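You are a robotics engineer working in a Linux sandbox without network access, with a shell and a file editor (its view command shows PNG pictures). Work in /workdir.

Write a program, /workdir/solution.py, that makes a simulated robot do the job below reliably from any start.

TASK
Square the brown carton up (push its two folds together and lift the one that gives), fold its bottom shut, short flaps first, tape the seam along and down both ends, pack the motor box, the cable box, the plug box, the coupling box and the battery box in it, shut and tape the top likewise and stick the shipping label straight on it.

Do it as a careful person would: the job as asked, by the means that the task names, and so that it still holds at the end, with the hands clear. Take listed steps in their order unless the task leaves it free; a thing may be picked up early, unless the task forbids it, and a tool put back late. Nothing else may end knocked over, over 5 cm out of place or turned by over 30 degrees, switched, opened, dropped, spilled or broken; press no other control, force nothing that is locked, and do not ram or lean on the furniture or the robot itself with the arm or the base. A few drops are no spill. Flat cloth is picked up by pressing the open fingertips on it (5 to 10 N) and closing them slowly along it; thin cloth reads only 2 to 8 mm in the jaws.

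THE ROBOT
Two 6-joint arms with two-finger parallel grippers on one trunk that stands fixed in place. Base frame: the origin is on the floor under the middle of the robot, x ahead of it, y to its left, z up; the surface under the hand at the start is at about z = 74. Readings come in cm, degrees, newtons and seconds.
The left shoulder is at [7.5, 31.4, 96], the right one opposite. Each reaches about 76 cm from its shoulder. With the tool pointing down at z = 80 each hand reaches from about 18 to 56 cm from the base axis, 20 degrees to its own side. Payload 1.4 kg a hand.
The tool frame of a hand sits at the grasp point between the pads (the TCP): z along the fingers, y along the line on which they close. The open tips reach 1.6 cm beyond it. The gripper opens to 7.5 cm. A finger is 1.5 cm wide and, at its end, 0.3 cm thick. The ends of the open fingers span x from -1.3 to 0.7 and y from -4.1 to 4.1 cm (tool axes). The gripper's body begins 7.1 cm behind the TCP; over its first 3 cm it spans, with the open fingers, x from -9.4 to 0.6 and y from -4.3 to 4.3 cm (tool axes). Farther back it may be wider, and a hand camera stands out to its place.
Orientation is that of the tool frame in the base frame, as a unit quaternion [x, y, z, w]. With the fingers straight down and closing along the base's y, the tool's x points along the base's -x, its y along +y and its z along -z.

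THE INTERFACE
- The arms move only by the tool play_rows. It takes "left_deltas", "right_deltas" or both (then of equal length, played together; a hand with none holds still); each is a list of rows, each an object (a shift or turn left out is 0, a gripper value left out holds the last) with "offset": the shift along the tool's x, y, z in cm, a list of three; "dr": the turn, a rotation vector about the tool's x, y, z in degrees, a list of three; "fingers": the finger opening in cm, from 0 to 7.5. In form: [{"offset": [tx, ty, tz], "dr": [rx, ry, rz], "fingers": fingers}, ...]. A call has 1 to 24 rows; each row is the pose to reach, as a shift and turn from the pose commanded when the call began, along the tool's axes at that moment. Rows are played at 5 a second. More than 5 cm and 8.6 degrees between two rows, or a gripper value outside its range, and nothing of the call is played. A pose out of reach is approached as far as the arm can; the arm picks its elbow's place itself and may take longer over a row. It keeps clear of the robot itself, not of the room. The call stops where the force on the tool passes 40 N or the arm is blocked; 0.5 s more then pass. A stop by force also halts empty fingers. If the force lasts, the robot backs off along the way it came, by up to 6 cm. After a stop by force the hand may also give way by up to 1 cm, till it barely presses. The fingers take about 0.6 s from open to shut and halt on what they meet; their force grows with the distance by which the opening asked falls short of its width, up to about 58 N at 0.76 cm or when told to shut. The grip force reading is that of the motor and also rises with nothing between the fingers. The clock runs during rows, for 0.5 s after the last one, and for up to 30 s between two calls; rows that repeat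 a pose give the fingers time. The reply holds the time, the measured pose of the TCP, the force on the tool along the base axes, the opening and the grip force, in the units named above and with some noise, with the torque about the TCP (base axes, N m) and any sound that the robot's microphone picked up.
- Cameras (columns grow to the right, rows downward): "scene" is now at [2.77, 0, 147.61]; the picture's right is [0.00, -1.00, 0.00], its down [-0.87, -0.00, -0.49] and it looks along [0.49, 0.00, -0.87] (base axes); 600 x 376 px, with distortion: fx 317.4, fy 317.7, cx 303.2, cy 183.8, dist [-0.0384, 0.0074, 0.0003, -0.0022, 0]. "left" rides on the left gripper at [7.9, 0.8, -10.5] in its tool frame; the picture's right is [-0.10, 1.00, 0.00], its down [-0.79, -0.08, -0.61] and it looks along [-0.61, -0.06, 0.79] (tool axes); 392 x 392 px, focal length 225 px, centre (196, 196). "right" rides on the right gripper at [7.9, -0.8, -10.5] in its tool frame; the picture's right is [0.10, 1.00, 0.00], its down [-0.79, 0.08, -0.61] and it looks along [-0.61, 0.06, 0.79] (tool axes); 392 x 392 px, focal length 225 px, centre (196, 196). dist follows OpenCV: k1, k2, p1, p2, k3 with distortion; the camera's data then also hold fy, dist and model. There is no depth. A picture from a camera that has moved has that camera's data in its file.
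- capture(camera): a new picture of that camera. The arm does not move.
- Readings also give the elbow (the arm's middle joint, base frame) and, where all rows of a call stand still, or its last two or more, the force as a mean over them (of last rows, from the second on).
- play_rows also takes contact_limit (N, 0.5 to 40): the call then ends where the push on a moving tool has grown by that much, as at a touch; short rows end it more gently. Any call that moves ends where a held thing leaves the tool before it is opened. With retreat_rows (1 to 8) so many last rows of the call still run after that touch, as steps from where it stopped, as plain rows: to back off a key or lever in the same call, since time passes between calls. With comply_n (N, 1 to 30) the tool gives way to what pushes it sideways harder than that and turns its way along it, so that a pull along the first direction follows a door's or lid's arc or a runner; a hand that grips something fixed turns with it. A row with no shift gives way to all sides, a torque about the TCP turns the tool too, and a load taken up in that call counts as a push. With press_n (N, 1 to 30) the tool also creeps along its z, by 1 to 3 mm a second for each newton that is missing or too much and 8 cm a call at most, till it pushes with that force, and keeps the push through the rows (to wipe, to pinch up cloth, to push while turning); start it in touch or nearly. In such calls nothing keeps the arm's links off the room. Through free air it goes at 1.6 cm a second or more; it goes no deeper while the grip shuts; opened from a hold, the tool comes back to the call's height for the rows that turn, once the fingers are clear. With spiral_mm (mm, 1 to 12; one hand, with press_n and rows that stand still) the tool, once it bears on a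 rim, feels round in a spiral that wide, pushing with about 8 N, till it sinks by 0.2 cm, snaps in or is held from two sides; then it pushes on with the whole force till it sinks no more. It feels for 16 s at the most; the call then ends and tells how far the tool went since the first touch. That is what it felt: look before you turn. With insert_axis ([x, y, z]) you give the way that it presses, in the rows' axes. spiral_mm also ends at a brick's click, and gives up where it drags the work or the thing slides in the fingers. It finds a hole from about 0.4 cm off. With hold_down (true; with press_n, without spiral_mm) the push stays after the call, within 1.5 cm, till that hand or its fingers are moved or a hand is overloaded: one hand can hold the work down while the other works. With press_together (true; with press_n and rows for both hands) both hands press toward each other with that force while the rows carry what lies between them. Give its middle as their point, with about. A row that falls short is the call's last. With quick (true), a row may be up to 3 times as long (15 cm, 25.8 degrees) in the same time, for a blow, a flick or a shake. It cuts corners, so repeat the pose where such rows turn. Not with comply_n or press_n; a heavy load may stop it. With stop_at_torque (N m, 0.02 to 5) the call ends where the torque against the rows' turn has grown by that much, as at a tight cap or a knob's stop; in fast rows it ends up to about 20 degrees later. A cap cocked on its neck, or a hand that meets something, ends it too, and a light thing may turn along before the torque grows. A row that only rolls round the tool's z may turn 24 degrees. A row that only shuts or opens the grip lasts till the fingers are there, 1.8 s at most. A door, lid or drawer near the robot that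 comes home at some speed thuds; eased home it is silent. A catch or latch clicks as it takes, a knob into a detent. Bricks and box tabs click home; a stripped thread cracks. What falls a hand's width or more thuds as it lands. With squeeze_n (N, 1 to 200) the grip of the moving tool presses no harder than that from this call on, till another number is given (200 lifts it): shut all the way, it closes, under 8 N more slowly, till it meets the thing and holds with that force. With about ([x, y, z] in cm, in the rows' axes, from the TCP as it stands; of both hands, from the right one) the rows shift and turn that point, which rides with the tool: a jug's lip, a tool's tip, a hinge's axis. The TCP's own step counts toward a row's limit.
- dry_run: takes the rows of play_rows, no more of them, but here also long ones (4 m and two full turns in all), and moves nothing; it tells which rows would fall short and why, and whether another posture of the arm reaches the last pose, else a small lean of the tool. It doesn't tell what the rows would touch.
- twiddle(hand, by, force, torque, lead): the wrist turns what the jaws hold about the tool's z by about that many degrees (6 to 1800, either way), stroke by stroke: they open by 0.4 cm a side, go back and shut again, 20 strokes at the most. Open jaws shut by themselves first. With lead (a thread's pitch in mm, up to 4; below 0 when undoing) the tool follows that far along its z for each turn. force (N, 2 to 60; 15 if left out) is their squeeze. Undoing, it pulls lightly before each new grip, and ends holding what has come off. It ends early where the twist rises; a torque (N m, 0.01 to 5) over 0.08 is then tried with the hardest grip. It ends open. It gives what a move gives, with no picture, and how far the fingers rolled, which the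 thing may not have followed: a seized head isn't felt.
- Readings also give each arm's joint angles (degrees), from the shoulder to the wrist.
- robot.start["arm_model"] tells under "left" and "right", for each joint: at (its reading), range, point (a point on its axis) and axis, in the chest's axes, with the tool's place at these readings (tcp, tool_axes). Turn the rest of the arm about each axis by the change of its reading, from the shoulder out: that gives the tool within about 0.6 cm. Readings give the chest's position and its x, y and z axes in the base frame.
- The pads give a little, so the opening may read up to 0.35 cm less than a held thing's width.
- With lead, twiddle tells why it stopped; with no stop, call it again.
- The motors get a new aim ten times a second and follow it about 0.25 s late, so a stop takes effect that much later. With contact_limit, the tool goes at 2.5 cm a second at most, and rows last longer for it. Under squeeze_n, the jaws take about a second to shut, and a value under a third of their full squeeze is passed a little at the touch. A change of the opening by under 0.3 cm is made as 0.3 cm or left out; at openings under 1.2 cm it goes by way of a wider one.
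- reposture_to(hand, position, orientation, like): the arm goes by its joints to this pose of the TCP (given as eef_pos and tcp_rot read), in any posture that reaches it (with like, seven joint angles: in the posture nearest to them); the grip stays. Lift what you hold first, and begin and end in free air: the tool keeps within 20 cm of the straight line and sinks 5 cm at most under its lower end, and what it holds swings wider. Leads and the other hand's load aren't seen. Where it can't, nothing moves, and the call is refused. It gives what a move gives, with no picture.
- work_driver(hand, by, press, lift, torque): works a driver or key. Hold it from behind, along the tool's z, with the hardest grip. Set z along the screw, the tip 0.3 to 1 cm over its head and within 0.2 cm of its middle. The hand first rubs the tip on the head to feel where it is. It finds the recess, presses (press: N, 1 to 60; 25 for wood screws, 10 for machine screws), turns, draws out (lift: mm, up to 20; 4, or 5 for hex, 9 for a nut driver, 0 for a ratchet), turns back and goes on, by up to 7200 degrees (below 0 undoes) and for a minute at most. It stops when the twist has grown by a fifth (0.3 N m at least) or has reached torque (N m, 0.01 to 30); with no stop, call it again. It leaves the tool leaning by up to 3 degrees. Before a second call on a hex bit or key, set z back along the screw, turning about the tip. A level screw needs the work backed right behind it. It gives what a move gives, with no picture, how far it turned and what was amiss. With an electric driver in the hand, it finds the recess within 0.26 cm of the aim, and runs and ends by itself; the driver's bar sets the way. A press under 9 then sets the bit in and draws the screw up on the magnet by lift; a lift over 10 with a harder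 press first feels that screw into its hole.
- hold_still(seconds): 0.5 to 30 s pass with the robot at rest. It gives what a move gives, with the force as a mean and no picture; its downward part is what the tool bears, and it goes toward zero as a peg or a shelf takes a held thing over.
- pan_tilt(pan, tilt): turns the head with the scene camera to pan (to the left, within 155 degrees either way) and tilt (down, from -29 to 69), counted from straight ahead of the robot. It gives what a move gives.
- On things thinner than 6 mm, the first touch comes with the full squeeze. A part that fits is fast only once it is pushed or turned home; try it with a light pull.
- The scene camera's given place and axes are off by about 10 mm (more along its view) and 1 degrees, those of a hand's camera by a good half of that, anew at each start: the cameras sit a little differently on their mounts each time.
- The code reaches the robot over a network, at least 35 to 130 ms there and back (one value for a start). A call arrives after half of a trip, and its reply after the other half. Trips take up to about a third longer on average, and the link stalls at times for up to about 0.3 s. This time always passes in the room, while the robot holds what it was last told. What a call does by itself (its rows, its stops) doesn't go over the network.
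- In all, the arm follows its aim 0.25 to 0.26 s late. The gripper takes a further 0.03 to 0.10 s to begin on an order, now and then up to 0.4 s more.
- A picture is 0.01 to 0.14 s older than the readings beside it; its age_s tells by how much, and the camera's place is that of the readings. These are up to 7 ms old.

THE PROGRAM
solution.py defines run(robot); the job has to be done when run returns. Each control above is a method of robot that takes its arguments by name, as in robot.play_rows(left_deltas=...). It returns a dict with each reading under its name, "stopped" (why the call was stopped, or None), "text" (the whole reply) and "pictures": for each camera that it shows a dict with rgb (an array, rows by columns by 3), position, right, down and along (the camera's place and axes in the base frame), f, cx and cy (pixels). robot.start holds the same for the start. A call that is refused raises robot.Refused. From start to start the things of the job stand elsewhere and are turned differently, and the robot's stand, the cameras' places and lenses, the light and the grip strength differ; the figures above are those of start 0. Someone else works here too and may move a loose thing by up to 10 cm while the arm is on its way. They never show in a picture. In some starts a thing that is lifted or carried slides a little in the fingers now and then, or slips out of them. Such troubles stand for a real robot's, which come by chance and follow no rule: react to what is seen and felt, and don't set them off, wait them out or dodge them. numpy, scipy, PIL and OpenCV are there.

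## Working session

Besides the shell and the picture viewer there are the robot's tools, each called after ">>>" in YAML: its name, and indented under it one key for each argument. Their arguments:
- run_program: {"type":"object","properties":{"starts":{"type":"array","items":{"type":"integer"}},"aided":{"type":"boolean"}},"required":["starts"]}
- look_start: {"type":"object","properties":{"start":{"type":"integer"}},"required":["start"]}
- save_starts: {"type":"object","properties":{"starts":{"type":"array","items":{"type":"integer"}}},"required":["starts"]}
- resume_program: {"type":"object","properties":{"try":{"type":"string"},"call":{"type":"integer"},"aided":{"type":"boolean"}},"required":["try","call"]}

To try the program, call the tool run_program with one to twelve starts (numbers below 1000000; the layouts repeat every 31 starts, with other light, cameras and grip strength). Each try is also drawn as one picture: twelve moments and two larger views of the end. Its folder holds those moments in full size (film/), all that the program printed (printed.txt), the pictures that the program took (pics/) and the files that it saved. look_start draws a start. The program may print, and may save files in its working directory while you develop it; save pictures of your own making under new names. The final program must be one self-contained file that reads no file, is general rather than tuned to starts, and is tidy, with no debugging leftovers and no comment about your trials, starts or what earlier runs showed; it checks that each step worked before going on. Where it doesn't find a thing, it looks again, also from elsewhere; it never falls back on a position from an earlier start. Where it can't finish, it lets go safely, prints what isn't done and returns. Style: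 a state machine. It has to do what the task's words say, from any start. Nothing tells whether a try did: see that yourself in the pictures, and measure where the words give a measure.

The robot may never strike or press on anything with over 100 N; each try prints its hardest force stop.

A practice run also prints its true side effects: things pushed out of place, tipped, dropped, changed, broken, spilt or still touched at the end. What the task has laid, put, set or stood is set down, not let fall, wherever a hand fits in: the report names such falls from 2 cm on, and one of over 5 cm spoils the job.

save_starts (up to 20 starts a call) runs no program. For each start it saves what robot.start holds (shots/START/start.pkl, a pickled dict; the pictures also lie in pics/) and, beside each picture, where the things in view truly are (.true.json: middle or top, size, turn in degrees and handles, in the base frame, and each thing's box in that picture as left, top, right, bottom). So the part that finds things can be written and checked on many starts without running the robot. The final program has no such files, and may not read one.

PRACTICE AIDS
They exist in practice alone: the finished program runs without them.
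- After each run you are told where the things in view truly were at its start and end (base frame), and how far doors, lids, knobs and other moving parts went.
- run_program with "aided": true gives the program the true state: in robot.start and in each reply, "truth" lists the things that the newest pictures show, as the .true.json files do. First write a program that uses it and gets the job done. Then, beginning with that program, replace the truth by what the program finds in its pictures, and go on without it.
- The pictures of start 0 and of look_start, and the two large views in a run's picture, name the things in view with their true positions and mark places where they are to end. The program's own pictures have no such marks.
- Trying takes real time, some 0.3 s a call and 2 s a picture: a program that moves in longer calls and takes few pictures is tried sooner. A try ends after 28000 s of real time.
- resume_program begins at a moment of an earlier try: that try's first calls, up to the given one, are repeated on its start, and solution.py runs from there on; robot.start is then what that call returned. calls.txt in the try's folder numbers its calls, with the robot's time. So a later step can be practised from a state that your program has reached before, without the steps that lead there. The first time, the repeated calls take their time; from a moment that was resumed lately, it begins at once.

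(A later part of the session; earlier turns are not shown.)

```bash
cd /workdir; cat new/job.py
```

```text
def flap_path(C, flap, keys, angles, force, along=0):
    """Poses and pushes that fold a flap through these angles.

    keys give, for some angles, the fingertips' distance from the hinge and their heading, lean and roll."""
    out, distance, hinge = FLAPS[flap]
    poses, pushes = [], []
    for angle in angles:
        r, heading, lean, roll = (np.interp(angle, [key[0] for key in keys], column) for column in np.array(keys).T[1:])
        face = out * cos(angle) + Z * sin(angle)
        p = out * distance + Z * hinge + r * (Z * cos(angle) - out * sin(angle)) + 0.25 * face + along * X
        poses.append(C @ tip(p, aim(heading, lean, roll)))
        pushes.append(-C[:3, :3] @ face * force * np.clip(angle / 20 + 0.15, 0, 1))
    return poses, pushes


def box_grip(size, lean, offset, heading=0):
    """The tool's pose in a box's frame."""
    depth = min(0.7 + 0.02 * lean, size[2] - 2.1)
    return pose(turn(Z, heading) @ vec(offset, 0, size[2] / 2 - depth), aim(heading, lean))


def gun_grip(lean, along, depth, heading):
    """The tool's pose in the gun's frame, on the handle, with the fingers leaning toward the nose."""
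    R = turn(Y, -lean) @ aim(heading, 0)
    return pose(vec(along, HANDLE[1], 0) + R[:, 2] * depth, R)


class Job:
    """The state machine. A state is a method that does one step, checks it and gives the next state."""
    STATES = {"survey": "find the things", "stage_gun": "lay the tape gun ready", "clear": "make room for the carton",
              "square": "square the carton up", "turn_over": "stand the carton bottom up",
              "bottom_short": "fold the bottom's short flaps", "bottom_long": "fold the bottom's long flaps", "tape_bottom": "tape the bottom",
              "turn_upright": "turn the carton upright", "pack": "pack the boxes",
              "top_short": "fold the top's short flaps", "top_long": "fold the top's long flaps", "tape_top": "tape the top",
              "return_gun": "put the tape gun back", "label": "stick the label on"}
    TRIES = 5

    # Where the carton is worked on (x, y, yaw): across the robot's front, or so that the right arm can tape it, or label it.
    ACROSS, HOME, LABELLING = (42, 0, -90), (43, 0, -33), (48, 3, 25)
    CARRYING_GRIP, TAPING_GRIP = gun_grip(0, -6.5, 0.6, 0), gun_grip(15, -5.3, 1.2, 180)

    # Corner angle, push, share of the shift, right tip below its fold, left tip up its wall, and the hands' leans.
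    SQUARING = [(9, 10, 0, 0, 0, 28, 0), (9, 22, 0, 0, 0, 28, 0), (20, 10, 0, 0, 0, 28, 0), (32, 6, 0, 0, 0, 28, 0), (45, 4, 0, 0.5, 0, 28, 0),
                (60, 3, 0, 1.5, 0, 28, 0), (75, 3, 0, 2.5, 0, 28, 0), (80, 2, 0, 2.5, 1.5, 30, 0), (90, 2, 1, 2.5, 2, 36, 0),
                (105, 3, 1, 3, 4, 52, 10), (120, 3, 1, 3, 5, 62, 20), (137, 6, 1, 3, 6, 68, 25), (120, 1, 1, 3, 5, 62, 20), (100, 0, 1, 3, 5, 62, 10)]

    # A box's place in the carton (x, y), its tilt toward the middle as it goes in, and the lean and offset of its grip.
    SLOTS = {"motor": (-3.6, 4.9, 17, 8, 4.1), "cable": (-4.7, -4.4, 15, 4, 3.6), "plug": (7.3, 5.1, 20, 33, -1.3),
             "coupling": (3.7, -3.5, 13, 20, 0), "battery": (8.4, -4.3, 20, 39, -0.7)}

    def __init__(self, robot):
        self.bench = Bench(robot)
        self.rig, self.eyes, self.room = self.bench.rig, self.bench.eyes, self.bench.room
        self.gun_home = self.gun_ready = None
        self.packed = []
        self.state, self.failures = "survey", collections.Counter()

    def run(self):
        while self.state != "done":
            self.step()
            if self.failures[self.state] >= self.TRIES:
                names = list(self.STATES)
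                print("Not done:", "; ".join(self.STATES[name] for name in names[names.index(self.state):]))
                return
        print("The carton is packed, taped and labelled.")

    def step(self):
        try:
            self.state = getattr(self, self.state)()
        except Trouble as trouble:
            print("Could not %s: %s." % (self.STATES[self.state], trouble))
            self.failures[self.state] += 1
            for _ in range(3):
                with contextlib.suppress(Trouble):
                    self.bench.let_go()
                    break

    # Making ready

    def survey(self):
        bench, room = self.bench, self.room
        room.things["unknown"] = [block(pose((60, 0, TABLE + 4)), (90, 130, 8)), block(pose((80, 0, TABLE + 16)), (28, 130, 32))]
        self.rig.park()
        bench.note_carton(self.eyes.calibrate(), "lying")
        room.things["board"] = self.eyes.surroundings(self.eyes.capture("scene"))
        bench.look("gun", "label", *BOXES)
        del room.things["unknown"]
        return "stage_gun"

    def site(self):
        """Balls that cover the room which the carton and the hands need until the carton stands."""
        F = flat(*self.bench.carton[:3])
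        balls = [[(*apply(F, (x, y, 2)), 2.5) for x in np.linspace(-13, 13, 8) for y in np.linspace(-29, 14, 13)], [(*self.HOME[:2], TABLE, 19)]]
        for h, poses in self.squaring()[0].items():
            centres, radii = self.room.balls(h, np.array([self.rig.solve(h, T) for T in poses]), 0)
            balls += [np.column_stack([row, radii + 0.7]) for row in centres]
        return np.vstack(balls)

    def elbow_room(self, name, T, site):
        """The gap from a thing at T to the site, and its least gap to another thing or the table's edge."""
        blocks = self.bench.blocks(name, T)
        points = corners(blocks[:1] if name == "gun" else blocks)[0]
        balls = GUN_BALLS if name == "gun" else box_balls(self.eyes.size[name])
        others = (distances(apply(T, balls[:, :3]), self.room.blocks(("table", "trunk", "carton", name))) - balls[:, 3:]).min()
        return (distances(site[:, :3], blocks).min(1) - site[:, 3]).min(), min(others, min(map(self.eyes.inside_table, points)) + 2)

    def stage_gun(self):
        """Turn the gun so that the right hand can take it as it must for taping."""
        bench = self.bench
        bench.look("gun", "carton")
        site = self.site()

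        def merit(G):
            free, apart = self.elbow_room("gun", G, site)
            if min(free, apart) < 0:
                return min(free, apart) - 200
            poses = [back(G @ grip, way) for grip in (self.CARRYING_GRIP, self.TAPING_GRIP) for way in (0, 7)]
            return self.rig.rate("right", poses, 5.5, ["gun"]) + 3 * min(free, 2) + 3 * min(apart, 4)
        self.gun_ready = max((flat(x, y, yaw, GUN_HEIGHT) for x in range(28, 53, 3) for y in range(-55, -30, 3) for yaw in range(35, 80, 10)), key=merit)
        bench.pick("right", "gun", self.CARRYING_GRIP, 2.1, 200)
        if self.gun_home is None:
            self.gun_home = bench.hold[3]
        bench.put(self.gun_ready)
        bench.look("gun")
        if np.any(np.array(gap(bench.place["gun"], self.gun_ready)) > (3, 12)):
            raise Trouble("the gun does not lie as it was put")
        return "clear"

    def clear(self):
        """Move the boxes that lie where the carton is made, or that it would cut off from the left arm."""
        bench = self.bench
        bench.look("carton")
        site, base = self.site(), self.rig.arm["left"].base
        way = {name: np.linalg.norm((bench.place[name][:3, 3] - base)[:2]) for name in BOXES}
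        astray = [name for name in sorted(BOXES, key=way.get)
                  if way[name] > 55 or bench.place[name][1, 3] < 22 or self.elbow_room(name, bench.place[name], site)[0] < 0]
        if not astray:
            return "square"
        if any(self.restage(name, site) for name in astray) or any(self.draw_in(name) for name in astray if way[name] > 45):
            self.failures["clear"] += 0.2
            return "clear"
        raise Trouble("the %s box cannot be got at" % astray[0])

    def packing_grip(self, name, B):
        """How well a box at B can be taken as it must be for its slot when its turn comes, and its frame the better way round."""
        size, gone = self.eyes.size[name], list(BOXES)[:list(BOXES).index(name) + 1]
        grip = box_grip(size, *self.SLOTS[name][3:])
        frames = [B @ flat(0, 0, yaw, 0) for yaw in (0, 180)]
        rates = [self.rig.rate("left", [F @ grip, back(F @ grip, 7)], min(size[1] + 3.3, 7.5), gone) for F in frames]
        return max(rates), frames[int(np.argmax(rates))], grip

    def rate_grip(self, name, B, grip, width):
        T = B @ grip
        return self.rig.rate("left", [T, back(T, 7), up(back(T, 2), 3)], min(width + 3.3, 7.5), [name])

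    def grips(self, name):
        """The grips with which a box can be taken where it lies, each with its width, the best first."""
        size = self.eyes.size[name]
        grips = [(box_grip(size, lean, offset, 90 * k), size[1 - k % 2]) for k in range(4) if size[1 - k % 2] < 6.1
                 for lean in (-30, -15, 0, 15, 30, 40, 48) for offset in {0, -max(size[k % 2] / 2 - 2.5, 0)}]
        rated = [(self.rate_grip(name, self.bench.place[name], *grip), grip) for grip in grips]
        return [grip for rate, grip in sorted(rated, key=lambda r: 2 * np.linalg.norm(r[1][0][:2, 3]) - r[0]) if rate > 5]

    def restage(self, name, site):
        """Set a box down where it is out of the way and can be taken for packing. Tells whether there was a way to."""
        bench, base = self.bench, self.rig.arm["left"].base
        grips, spots = self.grips(name)[:6], []
        for r, angle, yaw in itertools.product(range(21, 55, 3), range(-8, 66, 6), range(-60, 91, 30)) if grips else ():
            S = box_pose((*(base + turn(Z, angle) @ (r * X))[:2], angle + yaw), self.eyes.size[name])
            free, apart = self.elbow_room(name, S, site)
            if free > 1.2 and apart > 1.5 and S[1, 3] > 24:
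                rate = self.packing_grip(name, S)[0]
                spots.append((min(rate, 20) / 3 + min(apart, 5) + 0.5 * min(free, 3) - abs(yaw) / 45 - gap(bench.place[name], S)[0] / 25, rate, S))
        for _, rate, S in sorted(spots, key=lambda spot: -spot[0]):
            for (grip, width), yaw in itertools.product(grips, (0, 180)) if rate > 8 else ():
                if self.rate_grip(name, S @ flat(0, 0, yaw, 0), grip, width) > 8:
                    bench.pick("left", name, grip, width, 35)
                    bench.regauge((3, 25))
                    bench.put(S @ flat(0, 0, yaw, 0))
                    return True
        return False

    def draw_in(self, name):
        """Hook a finger over the far edge of a box that is too far to grip, and pull. Tells whether there was a way to."""
        bench, rig = self.bench, self.rig
        B, size = bench.place[name], self.eyes.size[name]
        others = self.room.blocks(("table", "trunk", "carton", name))
        balls, carton = box_balls(size), self.room.things["carton"]

        def hook(B, heading, aside, lean, roll, pull):
            d = turn(Z, heading) @ X
            start, run = aside * np.cross(Z, d) @ B[:3, :2], d @ B[:3, :2]
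            edge = ((vec(*size[:2]) / 2 - start * np.sign(run)) / (np.abs(run) + 1e-6)).min()
            p = B[:3, 3] + aside * np.cross(Z, d) + d * (edge + 0.7) + Z * (size[2] / 2 - 0.7 * cos(lean) / sin(lean))
            return [tip(p - d * way + Z * height, aim(heading, lean, roll)) for way, height in ((1, 3), (0, 1), (0, 0), (pull, 0), (pull, 4))]
        plans, radial = [], bearing(B[:3, 3] - rig.arm["left"].base)
        for heading in radial + vec(0, -15, 15, -30, 30):
            swept = [apply(B, balls[:, :3]) - turn(Z, heading) @ X * way for way in range(1, 10)]
            pull = sum(1 for _ in itertools.takewhile(lambda p: distances(p, others).min() > 3 and distances(p, carton).min() > 0.3, swept))
            for aside, (lean, roll) in itertools.product((0, -1, 1, -1.8, 1.8), ((45, 0), (55, 90), (55, -90), (62, 90), (62, -90), (68, 90), (68, -90))):
                plan = (heading, aside, lean, roll, max(pull, 2))
                if pull and rig.rate("left", hook(B, *plan), 0, [name]) > 3:
                    plans.append((pull * cos(2 * (heading - radial)) - 2 * abs(aside) - lean / 5, plan))
        if not plans:
            return False
        plan = max(plans)[1]
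        rig.reach({"left": hook(B, *plan)[0]}, {"left": 0})
        if not bench.spot(self.eyes.capture("left"), name) or gap(B, bench.place[name])[0] > 2:
            raise Trouble("the %s box is no longer where it was" % name)
        path = hook(bench.place[name], *plan)
        rig.follow({"left": path[1:2]})
        rig.settle("left")
        rig.follow({"left": path[2:]}, step=1, push={"left": [-3 * Z, -3 * Z, NONE]})
        bench.note(name, pose(turn(Z, plan[0]) @ X * -plan[4]) @ B)
        bench.look(name)
        return True

    # Making the carton

    def squaring(self):
        """Poses and pushes for the hands that open the carton and bend it past square, and the carton's place after them."""
        x, y, yaw, corner = self.bench.carton
        F = flat(x, y, yaw)
        keys = [key for key in self.SQUARING if key[0] > corner + 5 or key[0] > 90]
        keys = [(corner if corner > 10 else 0, 4, 0, *keys[0][3:5], 28, 0)] + keys

        def plan(along, shift, pitch):
            poses, pushes = {h: [] for h in HANDS}, {h: [] for h in HANDS}
            for angle, force, share, depth, rise, *leans in keys:
                r = 17 - depth * (angle > 90)
                points = (vec(along, 12.3 - rise * cos(angle), 0.1 + rise * sin(angle)),
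                          vec(along, -11.8 - r * cos(angle) - 0.15 * depth, max(r * sin(angle) - depth * (angle <= 90) - 0.3, 0.1)))
                for h, p, lean in zip(HANDS, points, leans):
                    poses[h].append(F @ tip(p - share * shift * Y, turn(Y, -pitch) @ tool(vec(0, -SIDE[h] * sin(lean), -cos(lean)), -X)))
                    pushes[h].append(F[:3, :3] @ unit(points[1] - points[0]) * SIDE[h] * force - 2 * Z * (p[2] < 0.2))
            for h in HANDS:
                out = F[:3, 1] * SIDE[h]
                poses[h] = [pose(1.6 * out + z * Z) @ poses[h][0] for z in (5, 1.2, 0)] + poses[h] + [pose(7 * out + 2 * Z) @ poses[h][-1]]
                pushes[h] = [NONE, NONE, -1.5 * Z] + pushes[h] + [NONE]
            return poses, pushes
        options = []
        for along, shift in itertools.product((0, -3, 3), (0, 5, 10)):
            plans = [(*plan(along, shift, pitch), 0.3 * abs(pitch)) for pitch in (0, 10, -10, 20, -20, 30)]
            rated = {h: max(((self.rig.rate(h, poses[h], 0, ["carton", "gun", *BOXES]) - cost, poses[h], pushes[h]) for poses, pushes, cost in plans),
                            key=first) for h in HANDS}
            place = apply(F, -shift * Y)
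            options.append((min(r[0] for r in rated.values()) - abs(along) - 0.5 * abs(place[1]), rated, (*place[:2], yaw)))
        _, rated, place = max(options, key=first)
        return {h: rated[h][1] for h in HANDS}, {h: rated[h][2] for h in HANDS}, place

    def square(self):
        """Push the folds together, lift the right one, and bend the walls past square so that they stay."""
< truncated lines 255-299 >
...: ways[h][1][0] for h in HANDS}, dict.fromkeys(HANDS, 0))
        rig.follow({h: ways[h][1][1:2] for h in HANDS})
        rig.settle(*HANDS)
        for part, step in ((slice(2, -3), 1), (slice(-3, -1), 0.7), (slice(-1, None), 1.5)):
            rig.follow({h: ways[h][1][part] for h in HANDS}, step=step, deg=4, push={h: ways[h][2][part] for h in HANDS})

    def swing(self, half, start, stop, top, spin):
        """Lift the carton off its middle, so that its weight swings it over. start and stop give the point held and the left finger's bearing."""
        def station(t, spin=0):
            return vec(*(start[0] * (1 - t) + stop[0] * t)[:2], top), start[1] * (1 - t) + stop[1] * t, spin
        self.clamp(self.clamping(half, [(*start, 0), station(0.3), station(0.65), station(1), station(1, spin), (*stop, spin)])[1])

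    def move_carton(self, place):
        """Bring the standing carton to its place, held by its long or its short walls as the arms can, and give its frame."""
        bench = self.bench

        def plan(C, E, half, side, share):
            frames = [C] + [up(blend(C, E, t), 0.4) for t in np.linspace(0, 1, 5)] + [E]
            rate, ways = self.clamping(half, [(apply(F, 2 * Z), bearing(F[:3, 0]) + side, 0) for F in frames])
            return rate + 30 * share * (rate > 0), ways, E
        for _ in range(5):
            C, D = bench.look("carton"), standing(place, bench.stance)
            if np.all(np.array(gap(C, D)) < (1.5, 5)):
                return C
            _, ways, E = max((plan(C, blend(C, D, share), half, side, share) for share in (1, 0.75, 0.5) for half, side in ((8.9, 90), (12.3, 180))),
                             key=first)
            self.clamp(ways)
            bench.note_carton((*E[:2, 3], bearing(E[:3, 0]), *bench.carton[3:]))
        raise Trouble("the carton does not come to its place")

    def turn_over(self):
        bench = self.bench
        C = bench.look("carton")
        self.swing(12.3, (apply(C, -3.2 * Z), bearing(C[:3, 0])), (vec(*self.ACROSS[:2], MIDDLE["bottom up"] + 3.3), 90), TABLE + 21.5, 18)
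        bench.note_carton((*self.ACROSS, 90, *OPEN), "bottom up")
        bench.look("carton")
        return "bottom_short"

    def fold(self, C, work, angles, force):
        """Lead flaps through these angles; work gives each hand's flap, its keys and the place along it."""
        paths = {h: flap_path(C, flap, keys, angles, force, along) for h, (flap, keys, along) in work.items()}
        self.rig.follow({h: path[0] for h, path in paths.items()}, step=1.1 if force else 2, push={h: path[1] for h, path in paths.items()})

    def before_flaps(self, C, work):
        """Bring the fingers to the outside of standing flaps."""
        goals = {h: pose(3 * C[:3, :3] @ FLAPS[flap][0]) @ flap_path(C, flap, keys, [-3], 0, along)[0][0] for h, (flap, keys, along) in work.items()}
        self.bench.approach(goals, dict.fromkeys(work, 0))

    def check_folded(self, work, most=2.5):
        for h, (flap, _, _) in work.items():
            if np.linalg.norm(self.rig.lag(h)) > most:
                raise Trouble("the %s flap does not give" % flap)

    def crease(self, C, work, angle, force, rest):
        """Fold two flaps that face each other to this angle, hold them so that the creases set, and let them come back to rest."""
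        self.before_flaps(C, work)
        self.fold(C, work, np.linspace(-3, angle, 12), force)
        self.check_folded(work)
        self.rig.wait(4)
        self.leave_flaps(C, work, angle, rest)

    def leave_flaps(self, C, work, angle, rest):
        self.fold(C, work, np.linspace(angle, rest - 25, 5), 0)
        self.rig.follow({h: [up(back(self.rig.aimed(h), 3), 1.5)] for h in work})
        self.bench.note_flaps(**{flap: rest for flap, _, _ in work.values()})

    def bottom_short(self):
        C = self.move_carton(self.ACROSS)
        work = {h: (flap, [(0, 5.5, heading, 58, 0), (90, 5.5, heading, 35, 0), (150, 5.5, heading, 15, 0)], 0)
                for h, flap, heading in (("left", "near", 0), ("right", "far", 180))}
        self.crease(C, work, 154, 3, 92)
        return "bottom_long"

    def bottom_long(self):
        C = self.move_carton(self.HOME)
        work = {h: (h, [(0, 7, heading, 60, 0), (90, 7, heading, 42, 0)], 0) for h, heading in (("left", -50), ("right", 90))}
        self.crease(C, work, 92, 5, 54)
        return "tape_bottom"

    def tape(self):
        """Run the gun up the far end, along the seam and down the near end, while the left hand holds the flaps and the carton."""
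        bench, rig = self.bench, self.rig
        bench.look("carton", "gun")
        bench.pick("right", "gun", self.TAPING_GRIP, 2.1, 200)
        top, drift = up(bench.frame(), LID), np.zeros(3)

        def gun_at(x, z, pitch):
            R = np.column_stack([vec(-cos(pitch), 0, -sin(pitch)), vec(sin(pitch), 0, -cos(pitch)), -Y])
            return top @ pose(vec(x, 0, z) - drift - R @ ROLLER, R) @ bench.hold[2]

        def roll(*keys):
            """A key gives the roller's place along the seam and over the top, the gun's pitch, and the push along and up. Gives the height reached."""
            rig.follow({"right": [gun_at(*key[:3]) for key in keys]}, step=1, deg=3,
                       push={"right": [top[:3, :3] @ vec(key[3], 0, key[4]) for key in keys]})
            _, aside, height = apply(inv(top) @ rig.now["right"], rig.point["right"])
            drift[1] = np.clip(drift[1] + 0.6 * aside, -1, 1)
            return height

        def lay(part, *keys):
            rig.heard.clear()
            if abs(roll(*keys) - keys[-1][1]) > 1.5 or not any("rip" in sound for sound in rig.heard):
                raise Trouble("no tape came off along the " + part)

        def left_at(x, y, z, heading, lean):
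            return top @ tip((x, y, z), aim(heading, lean))
        bench.approach({"right": gun_at(17, -4, 92), "left": left_at(-7, 0, 8, 0, 35)}, {"left": 7.5})
        bench.regauge((1.5, 10))
        rig.follow({"left": [left_at(-7, 0, z, 0, 35) for z in (4, 0.1, 0)]}, step=1, push={"left": [NONE, -8 * Z, -14 * Z]})
        if rig.lag("left")[2] > 1.5:
            raise Trouble("the flaps do not lie flat")
        bench.note_flaps(**dict(zip(FLAPS, SHUT)))
        roll((15, -5.3, 92, 0, 0))
        rig.settle("right")
        lay("far end", (13.6, -5.3, 92, 0, 0), (13.5, -5.3, 92, -6, 0), (13.5, -1.2, 92, -6, 1))
        roll((13.5, -0.6, 92, -3, 1), (13.3, 1.2, 93, -1.5, 1), (12, 1.6, 95, -0.5, 0))
        lay("seam", (11.7, 1.15, 96, -0.5, -7), (8, 1.15, 100, -1, -8), (2, 1.15, 100, -1, -8))
        rig.follow({"left": [left_at(-7, y, z, 0, 35) for y, z in ((0, 0), (0, 5), (14, 7))]}, step=2, fingers={"left": 7.5})
        lay("seam", (-4, 1.15, 120, -1, -8))
        lay("seam", (-10.5, 1.15, 148, -1, -7))
        rig.travel({"left": left_at(3, 8, 4, -57, 55)}, {"left": 0})
        rig.follow({"left": [left_at(1, 1, z, -57, 55) for z in (1.5, 0.2, 0)]}, step=1, push={"left": [NONE, NONE, -14 * Z]})
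        roll((-11.5, 1.15, 150, -1, -6))
        if not any(roll((-13, 0.8, 150, -0.7 * pull, -3)) < 0.6 for pull in range(1, 7)):
            raise Trouble("the roller does not come over the edge")
        roll((-13.7, -1.2, 150, 0.5, -1), (-13.5, -1.6, 150, 7, -0.5))
        lay("near end", (-13.5, -5.5, 150, 8, -1))
        roll((-13.5, -5.5, 150, 0, 0), (-17, -5.3, 143, 0, 0), (-23, -4, 120, 0, 0))
        rig.follow({"left": [left_at(1, 1, 0, -57, 55), left_at(3, 8, 5, -57, 55)]})
        rig.park("left")
        bench.put(self.gun_ready)
        bench.look("carton")
        if min(bench.carton[4::2]) < 80:
            raise Trouble("the tape does not hold the flaps")

    def tape_bottom(self):
        self.tape()
        return "turn_upright"

    def turn_upright(self):
        bench = self.bench
        C = bench.look("carton")
        D = standing(self.HOME, "upright")
        self.swing(8.9, (apply(C, (-2.5, 0, -4.2)), bearing(C[:3, 1])), (apply(D, (2.5, 0, 4.45)), bearing(D[:3, 1])), TABLE + 19, 40)
        bench.note_carton((*self.HOME, 90, *OPEN), "upright")
        bench.look("carton")
        return "pack"

    # Packing and closing

    def way_in(self, slot, grip, opening):
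        """Poses of the hand, from over the carton down to a slot, that keep it and the box clear of walls and flaps."""
        arm, C = self.rig.arm["left"], self.bench.frame()
        gaps = self.rig.gauge("left", opening)
        moves = list(itertools.product((-1.5, 0, 1.5), (-1.5, 0, 1.5), (-8, -4, 0, 4), (-5, 0, 5)))
        path = [up(slot @ grip, 2.5), up(slot @ grip, 5)]
        for _ in range(6):
            T = path[-1]
            poses = [pose(T[:3, 3] + C[:3, :3] @ vec(x, y, 2.8), turn(C[:3, 1], pitch) @ turn(C[:3, 0], side) @ T[:3, :3]) for x, y, pitch, side in moves]
            Q, margins = zip(*(arm.ik(T) for T in poses))
            merit = np.minimum(np.minimum(gaps(np.array(Q)).min((1, 2)), np.array(margins) / 6), 2.5) - np.abs(moves) @ (0.03, 0.03, 0.01, 0.01)
            path.append(poses[int(np.argmax(merit))])
        return path[::-1]

    def pack(self):
        """Put the next box in."""
        bench, rig = self.bench, self.rig
        name = next(name for name in BOXES if name not in self.packed)
        self.move_carton(self.HOME)
        if name not in bench.seen:
            bench.look(name)
        rate, bench.place[name], grip = self.packing_grip(name, bench.place[name])
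        if rate < 6:
            site = np.array([(*self.HOME[:2], TABLE, 21)])
            if not self.restage(name, site) and not self.draw_in(name):
                raise Trouble("the %s box cannot be got at" % name)
            self.failures["pack"] += 0.2
            return "pack"
        size, (x, y, tilt, _, _) = self.eyes.size[name], self.SLOTS[name]
        edge = vec(0, -np.sign(y) * size[1] / 2, -size[2] / 2)
        slot = pose((x, y + edge[1], FLOOR), turn(X, tilt * np.sign(y))) @ pose(-edge)
        bench.pick("left", name, grip, size[1], 35)
        C = bench.frame()
        bench.approach({"left": self.way_in(C @ slot, grip, size[1])[0]}, {})
        path = self.way_in(C @ slot, bench.regauge((1.2, 9)), size[1])
        try:
            rig.follow({"left": path[:-1]})
            rig.settle("left")
            bench.lower(C @ slot)
            self.packed.append(name)
            self.room.things[name] = [block(C @ pose((x, y, FLOOR + size[2] / 2)), size)]
        finally:
            rig.follow({"left": [T for T in path[::-1] if T[2, 3] > rig.now["left"][2, 3]] or path[:1]}, step=2)
        return "pack" if len(self.packed) < len(BOXES) else "top_short"

    def top_short(self):
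        C = self.move_carton(self.HOME)
        work = {"left": ("near", [(0, 6.5, 0, 60, 0), (80, 6, 0, 45, 0), (118, 6, 0, 35, 0)], 0),
                "right": ("far", [(0, 7, 105, 40, 90), (60, 6, 105, 20, 90), (118, 6, 105, 10, 90)], 0)}
        self.crease(C, work, 116, 3.5, 69)
        return "top_long"

    def top_long(self):
        """The left hand holds both short flaps down, with its fingertips and its camera's housing, till the right flap lies over them."""
        bench, rig = self.bench, self.rig
        C = bench.look("carton")
        right, left = ({h: (h, [(0, 7.5, heading, 65, 0), (90, 7, heading, 45, 0)], along)} for h, heading, along in (("right", 90, 5), ("left", -50, -1)))

        def brace(z, y=3.6):
            return C @ tip((7.8, y, z), aim(0, 49, 5))
        bench.approach({"left": brace(12.7)}, {"left": 0})
        rig.carry("left", point=vec(3, 0, -3))
        rig.follow({"left": [brace(8.7)]}, step=1)
        rig.settle("left")
        rig.follow({"left": [brace(4.7), brace(2.5), brace(2.5)]}, step=1, push={"left": [-3 * Z, -9 * Z, -13 * Z]})
        self.before_flaps(C, right)
        self.fold(C, right, (-3, 8, 20, 35, 48, 60), 7.5)
        self.check_folded(right)
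        rig.follow({"left": [brace(3.7), brace(8.7), brace(14.7, 6.6)]})
        rig.carry("left")
        self.fold(C, right, (70, 80, 90), 7)
        rig.press({"right": -14 * Z})
        bench.note_flaps(right=90, far=90, near=90)
        self.before_flaps(C, left)
        self.fold(C, left, (-3, 8, 20, 35, 50, 65, 80, 91), 7.5)
        self.check_folded(left)
        rig.press(dict.fromkeys(HANDS, -10 * Z))
        rig.wait(3)
        self.leave_flaps(C, {**left, **right}, 91, 52)
        return "tape_top"

    def tape_top(self):
        self.tape()
        return "return_gun"

    def return_gun(self):
        bench = self.bench
        bench.look("gun")
        bench.pick("right", "gun", self.CARRYING_GRIP, 2.1, 200)
        bench.regauge((3, 25))
        bench.put(self.gun_home)
        bench.look("gun")
        if np.any(np.array(gap(bench.place["gun"], self.gun_home)) > (2.5, 15)):
            raise Trouble("the gun does not lie where it was found")
        return "label"

    def label(self):
        """Draw the label off its feeder by its free end, lay it beside the seam and rub it down."""
        bench, rig = self.bench, self.rig
        self.move_carton(self.LABELLING)
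        top = up(bench.look("carton", "label"), LID)

        def grip(heading, roll):
            return tip((-3.9, 0, -0.6), aim(heading, 68, roll))

        def laying(heading, roll):
            return [top @ tip((x, -4.5, z), aim(heading, 72, roll)) for x, z in ((-3, 9), (-3, 4.5), (-3.6, 2.5), (-3.9, 0.8), (-6, 1), (-9, 1.5), (-9, 4))]

        def taking(*hold):
            return [bench.place["label"] @ pose((-way, 0, 0.8 * rise)) @ grip(*hold) for way, rise in ((5, 1), (0, 0), (2, 2), (8, 8))]

        def rubbing(x, y, z):
            return top @ tip((x, y - 4.5, z), aim(-90, 42))
        hold = max(itertools.product(range(-20, 25, 5), (-90, 90)),
                   key=lambda hold: rig.rate("right", taking(*hold) + laying(*hold), 0, ["label", "carton"]) - 0.5 * abs(hold[0]))
        bench.pick("right", "label", grip(*hold), 0, 200, vec(-5, 0, 0.8))
        rig.follow({"right": taking(*hold)[2:]}, step=1)
        rig.carry("right", [(0, 0, z, 4) for z in (4, 8)])
        path = laying(*hold)
        bench.approach({"right": path[0]}, {})
        rig.follow({"right": path[1:4]}, step=0.7)
        rig.carry("right")
        rig.travel({"left": rubbing(4.5, 0, 4)}, {"left": 0})
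        rig.follow({"left": [rubbing(4.5, 0, 0.5), rubbing(4.5, 0, 0), rubbing(0.5, 0, 0)]}, step=1, push={"left": [NONE, -6 * Z, -6 * Z]})
        rig.grip("right", 1.2)
        rig.follow({"right": path[4:]}, step=0.8)
        rig.follow({"left": [rubbing(0.5, 0, 0), rubbing(0.5, 0, 3)]})
        rig.park("right")
        for y in (0, -2.6, 2.6):
            for end in (-5, 5):
                rig.follow({"left": [rubbing(0, y, 1.5), rubbing(0, y, 0), rubbing(end, y, 0), rubbing(end, y, 1.5)]}, push={"left": [NONE, -5 * Z, -5 * Z, NONE]})
        bench.look("carton")
        return "done"


def run(robot):
    Job(robot).run()
```

```bash
cd /workdir; sed -n 250,302p new/job.py
```

```text
        _, rated, place = max(options, key=first)
        return {h: rated[h][1] for h in HANDS}, {h: rated[h][2] for h in HANDS}, place

    def square(self):
        """Push the folds together, lift the right one, and bend the walls past square so that they stay."""
        bench, rig = self.bench, self.rig
        bench.look("carton")
        poses, pushes, place = self.squaring()

        def go(part):
            rig.follow({h: poses[h][part] for h in HANDS}, step=1.2, deg=4, push={h: pushes[h][part] for h in HANDS})
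        bench.approach({h: poses[h][0] for h in HANDS}, dict.fromkeys(HANDS, 0))
        go(slice(1, 2))
        rig.settle(*HANDS)
        go(slice(2, -3))
        rig.wait(3)
        go(slice(-3, None))
        bench.note_carton((*place, 87))
        rig.park()
        for corner in (87, 45, 5):
            bench.note_carton((*place, corner))
            if bench.spot(self.eyes.capture("scene"), "carton"):
                break
        if not 78 < bench.carton[3] < 102:
            raise Trouble("its corners stand at %.0f degrees" % bench.carton[3])
        return "turn_over"

    def clamping(self, half, stations):
        """Poses and pushes that lead the carton between the backs of two fingers, and how well the arms can take them.

        A station gives the point midway between the fingers, the bearing of the left one from there, and their spin about that line."""
        start, stop = stations[0], stations[-1]
        keys = ([(start[0] + 3 * Z, *start[1:], 3, 0), (*start, 1.5, 0), (*start, 0, 0)] + [(*station, 0, 1) for station in stations]
                + [(*stop, 0.3, 0), (*stop, 4, 0)])
        squeeze = 10 if self.packed else 6

        def way(h, angle):
            poses, pushes = [], []
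            for p, heading, spin, clear, share in keys:
                a = turn(Z, heading) @ X
                R = turn(a, angle + spin) @ tool(np.cross(a, Z) * cos(38) - SIDE[h] * a * sin(38), -Z)
                poses.append(tip(p + SIDE[h] * a * (half + clear), R))
                pushes.append(-SIDE[h] * a * squeeze * share)
            return self.rig.rate(h, poses, 0, ["carton", *self.packed]), poses, pushes
        ways = {h: max((way(h, angle) for angle in range(0, 120, 5)), key=first) for h in HANDS}
        return min(w[0] for w in ways.values()), ways

    def clamp(self, ways):
        rig = self.rig
        self.bench.approach({h: ways[h][1][0] for h in HANDS}, dict.fromkeys(HANDS, 0))
        rig.follow({h: ways[h][1][1:2] for h in HANDS})
        rig.settle(*HANDS)
        for part, step in ((slice(2, -3), 1), (slice(-3, -1), 0.7), (slice(-1, None), 1.5)):
```

```bash
cd /workdir; cat new/kin.py new/room.py
```

```text
"""Makes up a carton, packs five boxes in it, tapes it shut and labels it.

Lengths are in cm, angles in degrees and forces in N; poses are 4 x 4 matrices in the base frame.
Job is the state machine. It moves the arms through Rig and finds things through Eyes."""
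import collections
import contextlib
import itertools
import math

import cv2
import numpy as np
from scipy.spatial.transform import Rotation as Rot

X, Y, Z = np.eye(3)
NONE = np.zeros(3)
HANDS = ("left", "right")
OTHER = {"left": "right", "right": "left"}
SIDE = {"left": 1, "right": -1}
TABLE = 74.0
TIP = np.array([-0.3, 0, 1.6])


class Trouble(Exception):
    """A step did not come out as it should."""


def first(entry):
    return entry[0]


def sin(deg):
    return math.sin(math.radians(deg))


def cos(deg):
    return math.cos(math.radians(deg))


def vec(*a):
    return np.array(a, float)


def unit(v):
    v = np.asarray(v, float)
    return v / (np.linalg.norm(v) + 1e-12)


def turn(axis, deg):
    """Rotation matrix about an axis."""
    return cv2.Rodrigues(unit(axis) * math.radians(deg))[0]


def rotvec(R):
    """Rotation vector of a matrix, in degrees."""
    return Rot.from_matrix(R).as_rotvec(degrees=True)


def pose(p, R=np.eye(3)):
    T = np.eye(4)
    T[:3, :3], T[:3, 3] = R, p
    return T


def flat(x, y, yaw, z=TABLE):
    return pose((x, y, z), turn(Z, yaw))


def nudge(x):
    """A shift and a rotation vector as a pose."""
    return pose(x[:3], cv2.Rodrigues(np.radians(x[3:6]))[0])


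def up(T, height):
    return pose(height * Z) @ T


def back(T, way):
    """The tool's pose drawn back along its fingers."""
    return T @ pose(-way * Z)


def bearing(v):
    return math.degrees(math.atan2(v[1], v[0]))


def wrap(deg, period=360):
    return (deg + period / 2) % period - period / 2


def inv(T):
    return pose(-T[:3, :3].T @ T[:3, 3], T[:3, :3].T)


def apply(T, p):
    return np.asarray(p, float) @ T[:3, :3].T + T[:3, 3]


def tool(along, cam):
    """Tool axes with the fingers along `along` and the camera's side toward `cam`."""
    z = unit(along)
    x = unit(np.asarray(cam, float) - z * np.dot(cam, z))
    return np.column_stack([x, np.cross(z, x), z])


def aim(heading, lean, roll=0):
    """Tool axes with the fingers leaning from straight down toward a heading; unrolled, the camera trails."""
    return turn(Z, heading) @ tool(vec(sin(lean), 0, -cos(lean)), vec(-cos(lean), 0, -sin(lean))) @ turn(Z, roll)


def tip(p, R):
    """The tool's pose with its fingertips at p."""
    return pose(np.asarray(p, float) - R @ TIP, R)


def blend(A, B, t):
    w = rotvec(A[:3, :3].T @ B[:3, :3])
    return pose(A[:3, 3] * (1 - t) + B[:3, 3] * t, A[:3, :3] @ turn(w, np.linalg.norm(w) * t))


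def gap(A, B):
    """Distance (cm) and angle (degrees) between two poses."""
    return np.linalg.norm(A[:3, 3] - B[:3, 3]), np.linalg.norm(rotvec(A[:3, :3].T @ B[:3, :3]))


class Arm:
    """Closed-form kinematics of one arm, measured from the robot's own arm model.

    Angles: base yaw, shoulder, elbow, wrist pitch, wrist yaw, wrist roll."""
    USED = [0, 1, 3, 4, 5, 6]

    def __init__(self, model, chest):
        at, point, axis = (np.array(model[k], float)[self.USED] for k in ("at", "point", "axis"))
        self.lo, self.hi = np.array(model["range"], float)[self.USED].T
        self.sign = np.sign(axis[0, 2])
        self.base = vec(*point[0, :2], point[1, 2]) + chest
        self.offset = np.linalg.norm((point[1] - point[0])[:2])
        self.upper = np.linalg.norm(point[2] - point[1])
        self.fore = np.linalg.norm(point[3] - point[2])
        self.bend = math.degrees(math.acos((point[2] - point[1]) @ (point[3] - point[2]) / self.upper / self.fore)) - at[2]
        link = np.cross(axis[3], axis[4]) * self.sign
        self.neck = abs((point[4] - point[3]) @ link)
        wrist = point[4] - axis[4] * ((point[4] - point[3]) @ axis[4])
        self.wrist = np.array(model["tool_axes"], float) @ (wrist - model["tcp"])

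    def joints(self, q):
        """Places of the shoulder, the elbow, the wrist's pitch joint and its centre."""
        yaw = math.radians(self.sign * q[0])
        out = vec(math.cos(yaw), math.sin(yaw), 0)
        points = [self.base + out * self.offset]
        for length, deg in ((self.upper, q[1]), (self.fore, q[1] + q[2] + self.bend), (self.neck, q[1] + q[2] + q[3])):
            points.append(points[-1] + length * (math.sin(math.radians(deg)) * out + math.cos(math.radians(deg)) * Z))
        return np.array(points)

    def fk(self, q):
        R = (turn(Z, self.sign * q[0]) @ turn(Y, q[1] + q[2] + q[3])
             @ turn(X, self.sign * (q[4] - 90)) @ turn(Z, self.sign * q[5]))
        return pose(self.joints(q)[3] - R @ self.wrist, R)

    def frames(self, Q):
        """For many sets of angles at once: the places of the joints and of the wrist's motor, the TCP and the tool's axes."""
        yaw = np.radians(self.sign * Q[:, 0])
        out = np.column_stack([np.cos(yaw), np.sin(yaw), 0 * yaw])
        pitch = np.radians(np.cumsum(Q[:, 1:4], 1) + (0, self.bend, 0))[..., None]
        links = (np.sin(pitch) * out[:, None] + np.cos(pitch) * Z) * vec(self.upper, self.fore, self.neck)[:, None]
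        points = self.base + np.cumsum(np.concatenate([out[:, None] * self.offset, links], 1), 1)
        motor = points[:, 3] + 6.8 * (np.sin(pitch[:, 2]) * Z - np.cos(pitch[:, 2]) * out)
        R = (Rot.from_euler("ZYX", np.column_stack([yaw, pitch[:, 2, 0], np.radians(self.sign * (Q[:, 4] - 90))]))
             * Rot.from_rotvec(np.radians(self.sign * Q[:, 5:]) * Z)).as_matrix()
        return np.concatenate([points, motor[:, None]], 1), points[:, 3] - R @ self.wrist, R

    def torques(self, q, point, force):
        """Joint torques (N m) with which the arm puts this force on a point that rides with the tool."""
        shoulder, elbow, pitch, centre = self.joints(q)
        R = turn(Z, self.sign * q[0])
        axes = [self.sign * Z] + [R[:, 1]] * 3 + [self.sign * R @ turn(Y, q[1] + q[2] + q[3])[:, 0], self.sign * self.fk(q)[:3, 2]]
        arms = point - np.array([self.base, shoulder, elbow, pitch, centre, centre])
        return (np.cross(arms, force) * axes).sum(1) / 100

    def ik(self, T):
        """Joint angles for the pose T and their least distance to a limit (degrees, or mm to the arm's full length)."""
        R = T[:3, :3]
        w = T[:3, 3] + R @ self.wrist - self.base
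        yaw = math.atan2(w[1], w[0])
        c, s = math.cos(yaw), math.sin(yaw)
        M = np.array([[c, s, 0], [-s, c, 0], [0, 0, 1]]) @ R
        pitch = math.atan2(M[0, 2], M[2, 2])
        if pitch < -0.5:
            pitch += 2 * math.pi
        swing = -math.asin(max(-1.0, min(1.0, M[1, 2])))
        roll = math.atan2(M[1, 0], M[1, 1])
        r = math.hypot(w[0], w[1]) - self.offset - self.neck * math.sin(pitch)
        h = w[2] - self.neck * math.cos(pitch)
        fold = (r * r + h * h - self.upper ** 2 - self.fore ** 2) / (2 * self.upper * self.fore)
        elbow = math.acos(max(-1.0, min(1.0, fold)))
        shoulder = math.atan2(r, h) - math.atan2(self.fore * math.sin(elbow), self.upper + self.fore * math.cos(elbow))
        q = np.degrees([self.sign * yaw, shoulder, elbow, pitch - shoulder - elbow, self.sign * swing, self.sign * roll])
        q += (0, 0, -self.bend, self.bend, 90, 0)
        stretch = 10 * (self.upper + self.fore - math.hypot(r, h)) - 1
        return q, min((q - self.lo).min(), (self.hi - q).min(), stretch)


def block(T, size):
    """A box in space, as the pose of its middle and half its size."""
    return T, np.asarray(size, float) / 2


def distances(points, blocks):
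    """The distance from each point to each block, below 0 inside."""
    T = np.array([T for T, _ in blocks])
    axes, middles = T[:, :3, :3].transpose(2, 1, 0), np.einsum("bi,bij->jb", T[:, :3, 3], T[:, :3, :3])
    p = np.reshape(points, (-1, 3))
    x, y, z = (np.abs(p @ axes[i] - middles[i]) - np.array([half[i] for _, half in blocks]) for i in range(3))
    outside = np.sqrt(np.maximum(x, 0) ** 2 + np.maximum(y, 0) ** 2 + np.maximum(z, 0) ** 2)
    return (outside + np.minimum(np.maximum(np.maximum(x, y), z), 0)).reshape(*np.shape(points)[:-1], -1)


def hand_balls(opening):
    """Balls (x, y, z, radius; tool axes) that cover the fingers, the gripper's body and the camera."""
    w = opening / 2
    fingers = [(-0.3, w + 0.1, 1.1, 0.55), (-0.6, w + 0.3, -0.2, 0.9), (-1.5, w + 0.4, -2.2, 1.4), (-3.0, w + 0.2, -4.9, 2.2),
               (-1.7, 2.0, -9.1, 2.7), (-7.1, 2.0, -9.1, 2.7)]
    return np.array([(x, s * y, z, r) for x, y, z, r in fingers for s in (1, -1)]
                    + [(-4.4, 0, -12.5, 3.3), (-4.4, 0, -16.6, 3.8), (3.2, 0, -12.3, 1.8), (8.1, 0, -11.2, 2.7)])


class Room:
    """What the arms must keep clear of, as blocks, and ways around it."""
    LINKS = [(0, 0.45, 4.5), (0, 0.7, 4.5), (0, 0.95, 5.5), (1, 0.2, 6.0), (1, 0.45, 5.0), (1, 0.7, 4.5), (1, 1.0, 4.5), (2, 0.5, 3.5),
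             (3, 0.5, 3.3), (3, 1.0, 3.7)]
    WEIGHT = vec(1, 1, 0.8, 0.45, 0.4, 0.25)
    MARGIN = 4.0

    def __init__(self, arms):
        self.arm = arms
        self.things = {"table": [block(pose((60, 0, TABLE - 10)), (200, 240, 20))],
                       "trunk": [block(pose((4, 0, 82)), (26, 86, 14)), block(pose((-5, 0, 120)), (10, 10, 70))]}
        self.held = {h: np.zeros((0, 4)) for h in HANDS}
        self.random = np.random.default_rng(0)

    def balls(self, hand, Q, opening):
        points, tcp, R = self.arm[hand].frames(np.atleast_2d(Q))
        own = np.vstack([hand_balls(opening), self.held[hand]])
        links = np.stack([points[:, i] * (1 - t) + points[:, i + 1] * t for i, t, _ in self.LINKS], 1)
        return (np.concatenate([tcp[:, None] + np.einsum("nij,sj->nsi", R, own[:, :3]), links], 1),
                np.concatenate([own[:, 3], [r for _, _, r in self.LINKS]]))

    def blocks(self, skip=()):
        return [b for name, parts in self.things.items() if name not in skip for b in parts]

    def gauge(self, hand, opening, other=None, skip=()):
        """A function that gives, for many sets of angles, the gap from each ball to each thing and to the arm's own upper part.

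        other holds the balls of the other arm."""
        blocks, links = self.blocks(skip), len(self.LINKS)

        def gaps(Q):
            centres, radii = self.balls(hand, Q, opening)
            upper = np.concatenate([centres[:, -links:2 - links], np.tile(self.arm[hand].base, (len(centres), 1, 1))], 1)
            own = np.linalg.norm(centres[:, :, None] - upper[:, None], axis=-1).min(-1, keepdims=True) - 7.5
            own[:, -links:] = 99
            d = np.concatenate([distances(centres, blocks), own], -1)
            if other is not None:
                apart = np.linalg.norm(centres[:, :, None] - other[0][:, None], axis=-1) - other[1]
                d = np.concatenate([d, apart.min(-1, keepdims=True)], -1)
            return d - radii[:, None]
        return gaps

    def line(self, a, b, step=2.0):
        return np.linspace(a, b, 2 + int(np.abs((b - a) * self.WEIGHT).sum() / step))

    def way(self, hand, begin, end, gaps):
        """Corners of a clear way between two sets of angles; only near its ends may it be as close as they are."""
        arm = self.arm[hand]
        ends = np.array([begin, end])
        near = gaps(ends)
        for margin in (self.MARGIN, 2.5, 1.2):
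            def clear(a, b):
                Q = self.line(a, b)
                far = np.abs((Q[:, None] - ends) * self.WEIGHT).sum(-1)[..., None, None]
                return (gaps(Q) >= np.minimum((near - 0.4 + 0.05 * far).min(1), margin)).all()
            path = [begin, end] if clear(begin, end) else self.search(arm, begin, end, clear)
            if path:
                return self.shorten(path, clear)
        raise Trouble("no clear way for the %s arm" % hand)

    def search(self, arm, begin, end, clear):
        """Grow a tree of clear steps from either end till they meet."""
        trees = [[[begin]], [[end]]]
        low, high = np.maximum(arm.lo + 6, (-90, -50, 20, -90, 20, -120)), np.minimum(arm.hi - 6, (90, 70, 160, 90, 160, 120))

        def nearest(tree, q):
            return tree[int(np.argmin(np.abs((np.array([p[-1] for p in tree]) - q) * self.WEIGHT).sum(1)))]
        for i in range(1500):
            own, other = trees[i % 2], trees[1 - i % 2]
            if i % 4 < 2:
                aim = self.random.uniform(low, high)
            else:
                aim = np.clip(own[self.random.integers(len(own))][-1] + self.random.normal(0, 8, 6) / self.WEIGHT, arm.lo + 3, arm.hi - 3)
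            branch = nearest(own, aim)
            q = branch[-1] + (aim - branch[-1]) * min(1, 35 / np.abs((aim - branch[-1]) * self.WEIGHT).sum())
            if clear(branch[-1], q):
                own.append(branch + [q])
                rest = nearest(other, q)
                if clear(q, rest[-1]):
                    path = own[-1] + rest[::-1]
                    return path[::-1] if i % 2 else path
        return None

    def shorten(self, path, clear):
        for _ in range(60 if len(path) > 2 else 0):
            s, t = np.sort(self.random.uniform(-0.3, len(path) - 0.7, 2).clip(0, len(path) - 1 - 1e-9))
            a, b = (path[int(u)] + (path[int(u) + 1] - path[int(u)]) * (u % 1) for u in (s, t))
            if int(s) != int(t) and clear(a, b):
                path = path[:int(s) + 1] + [a, b] + path[int(t) + 1:]
        return path
```

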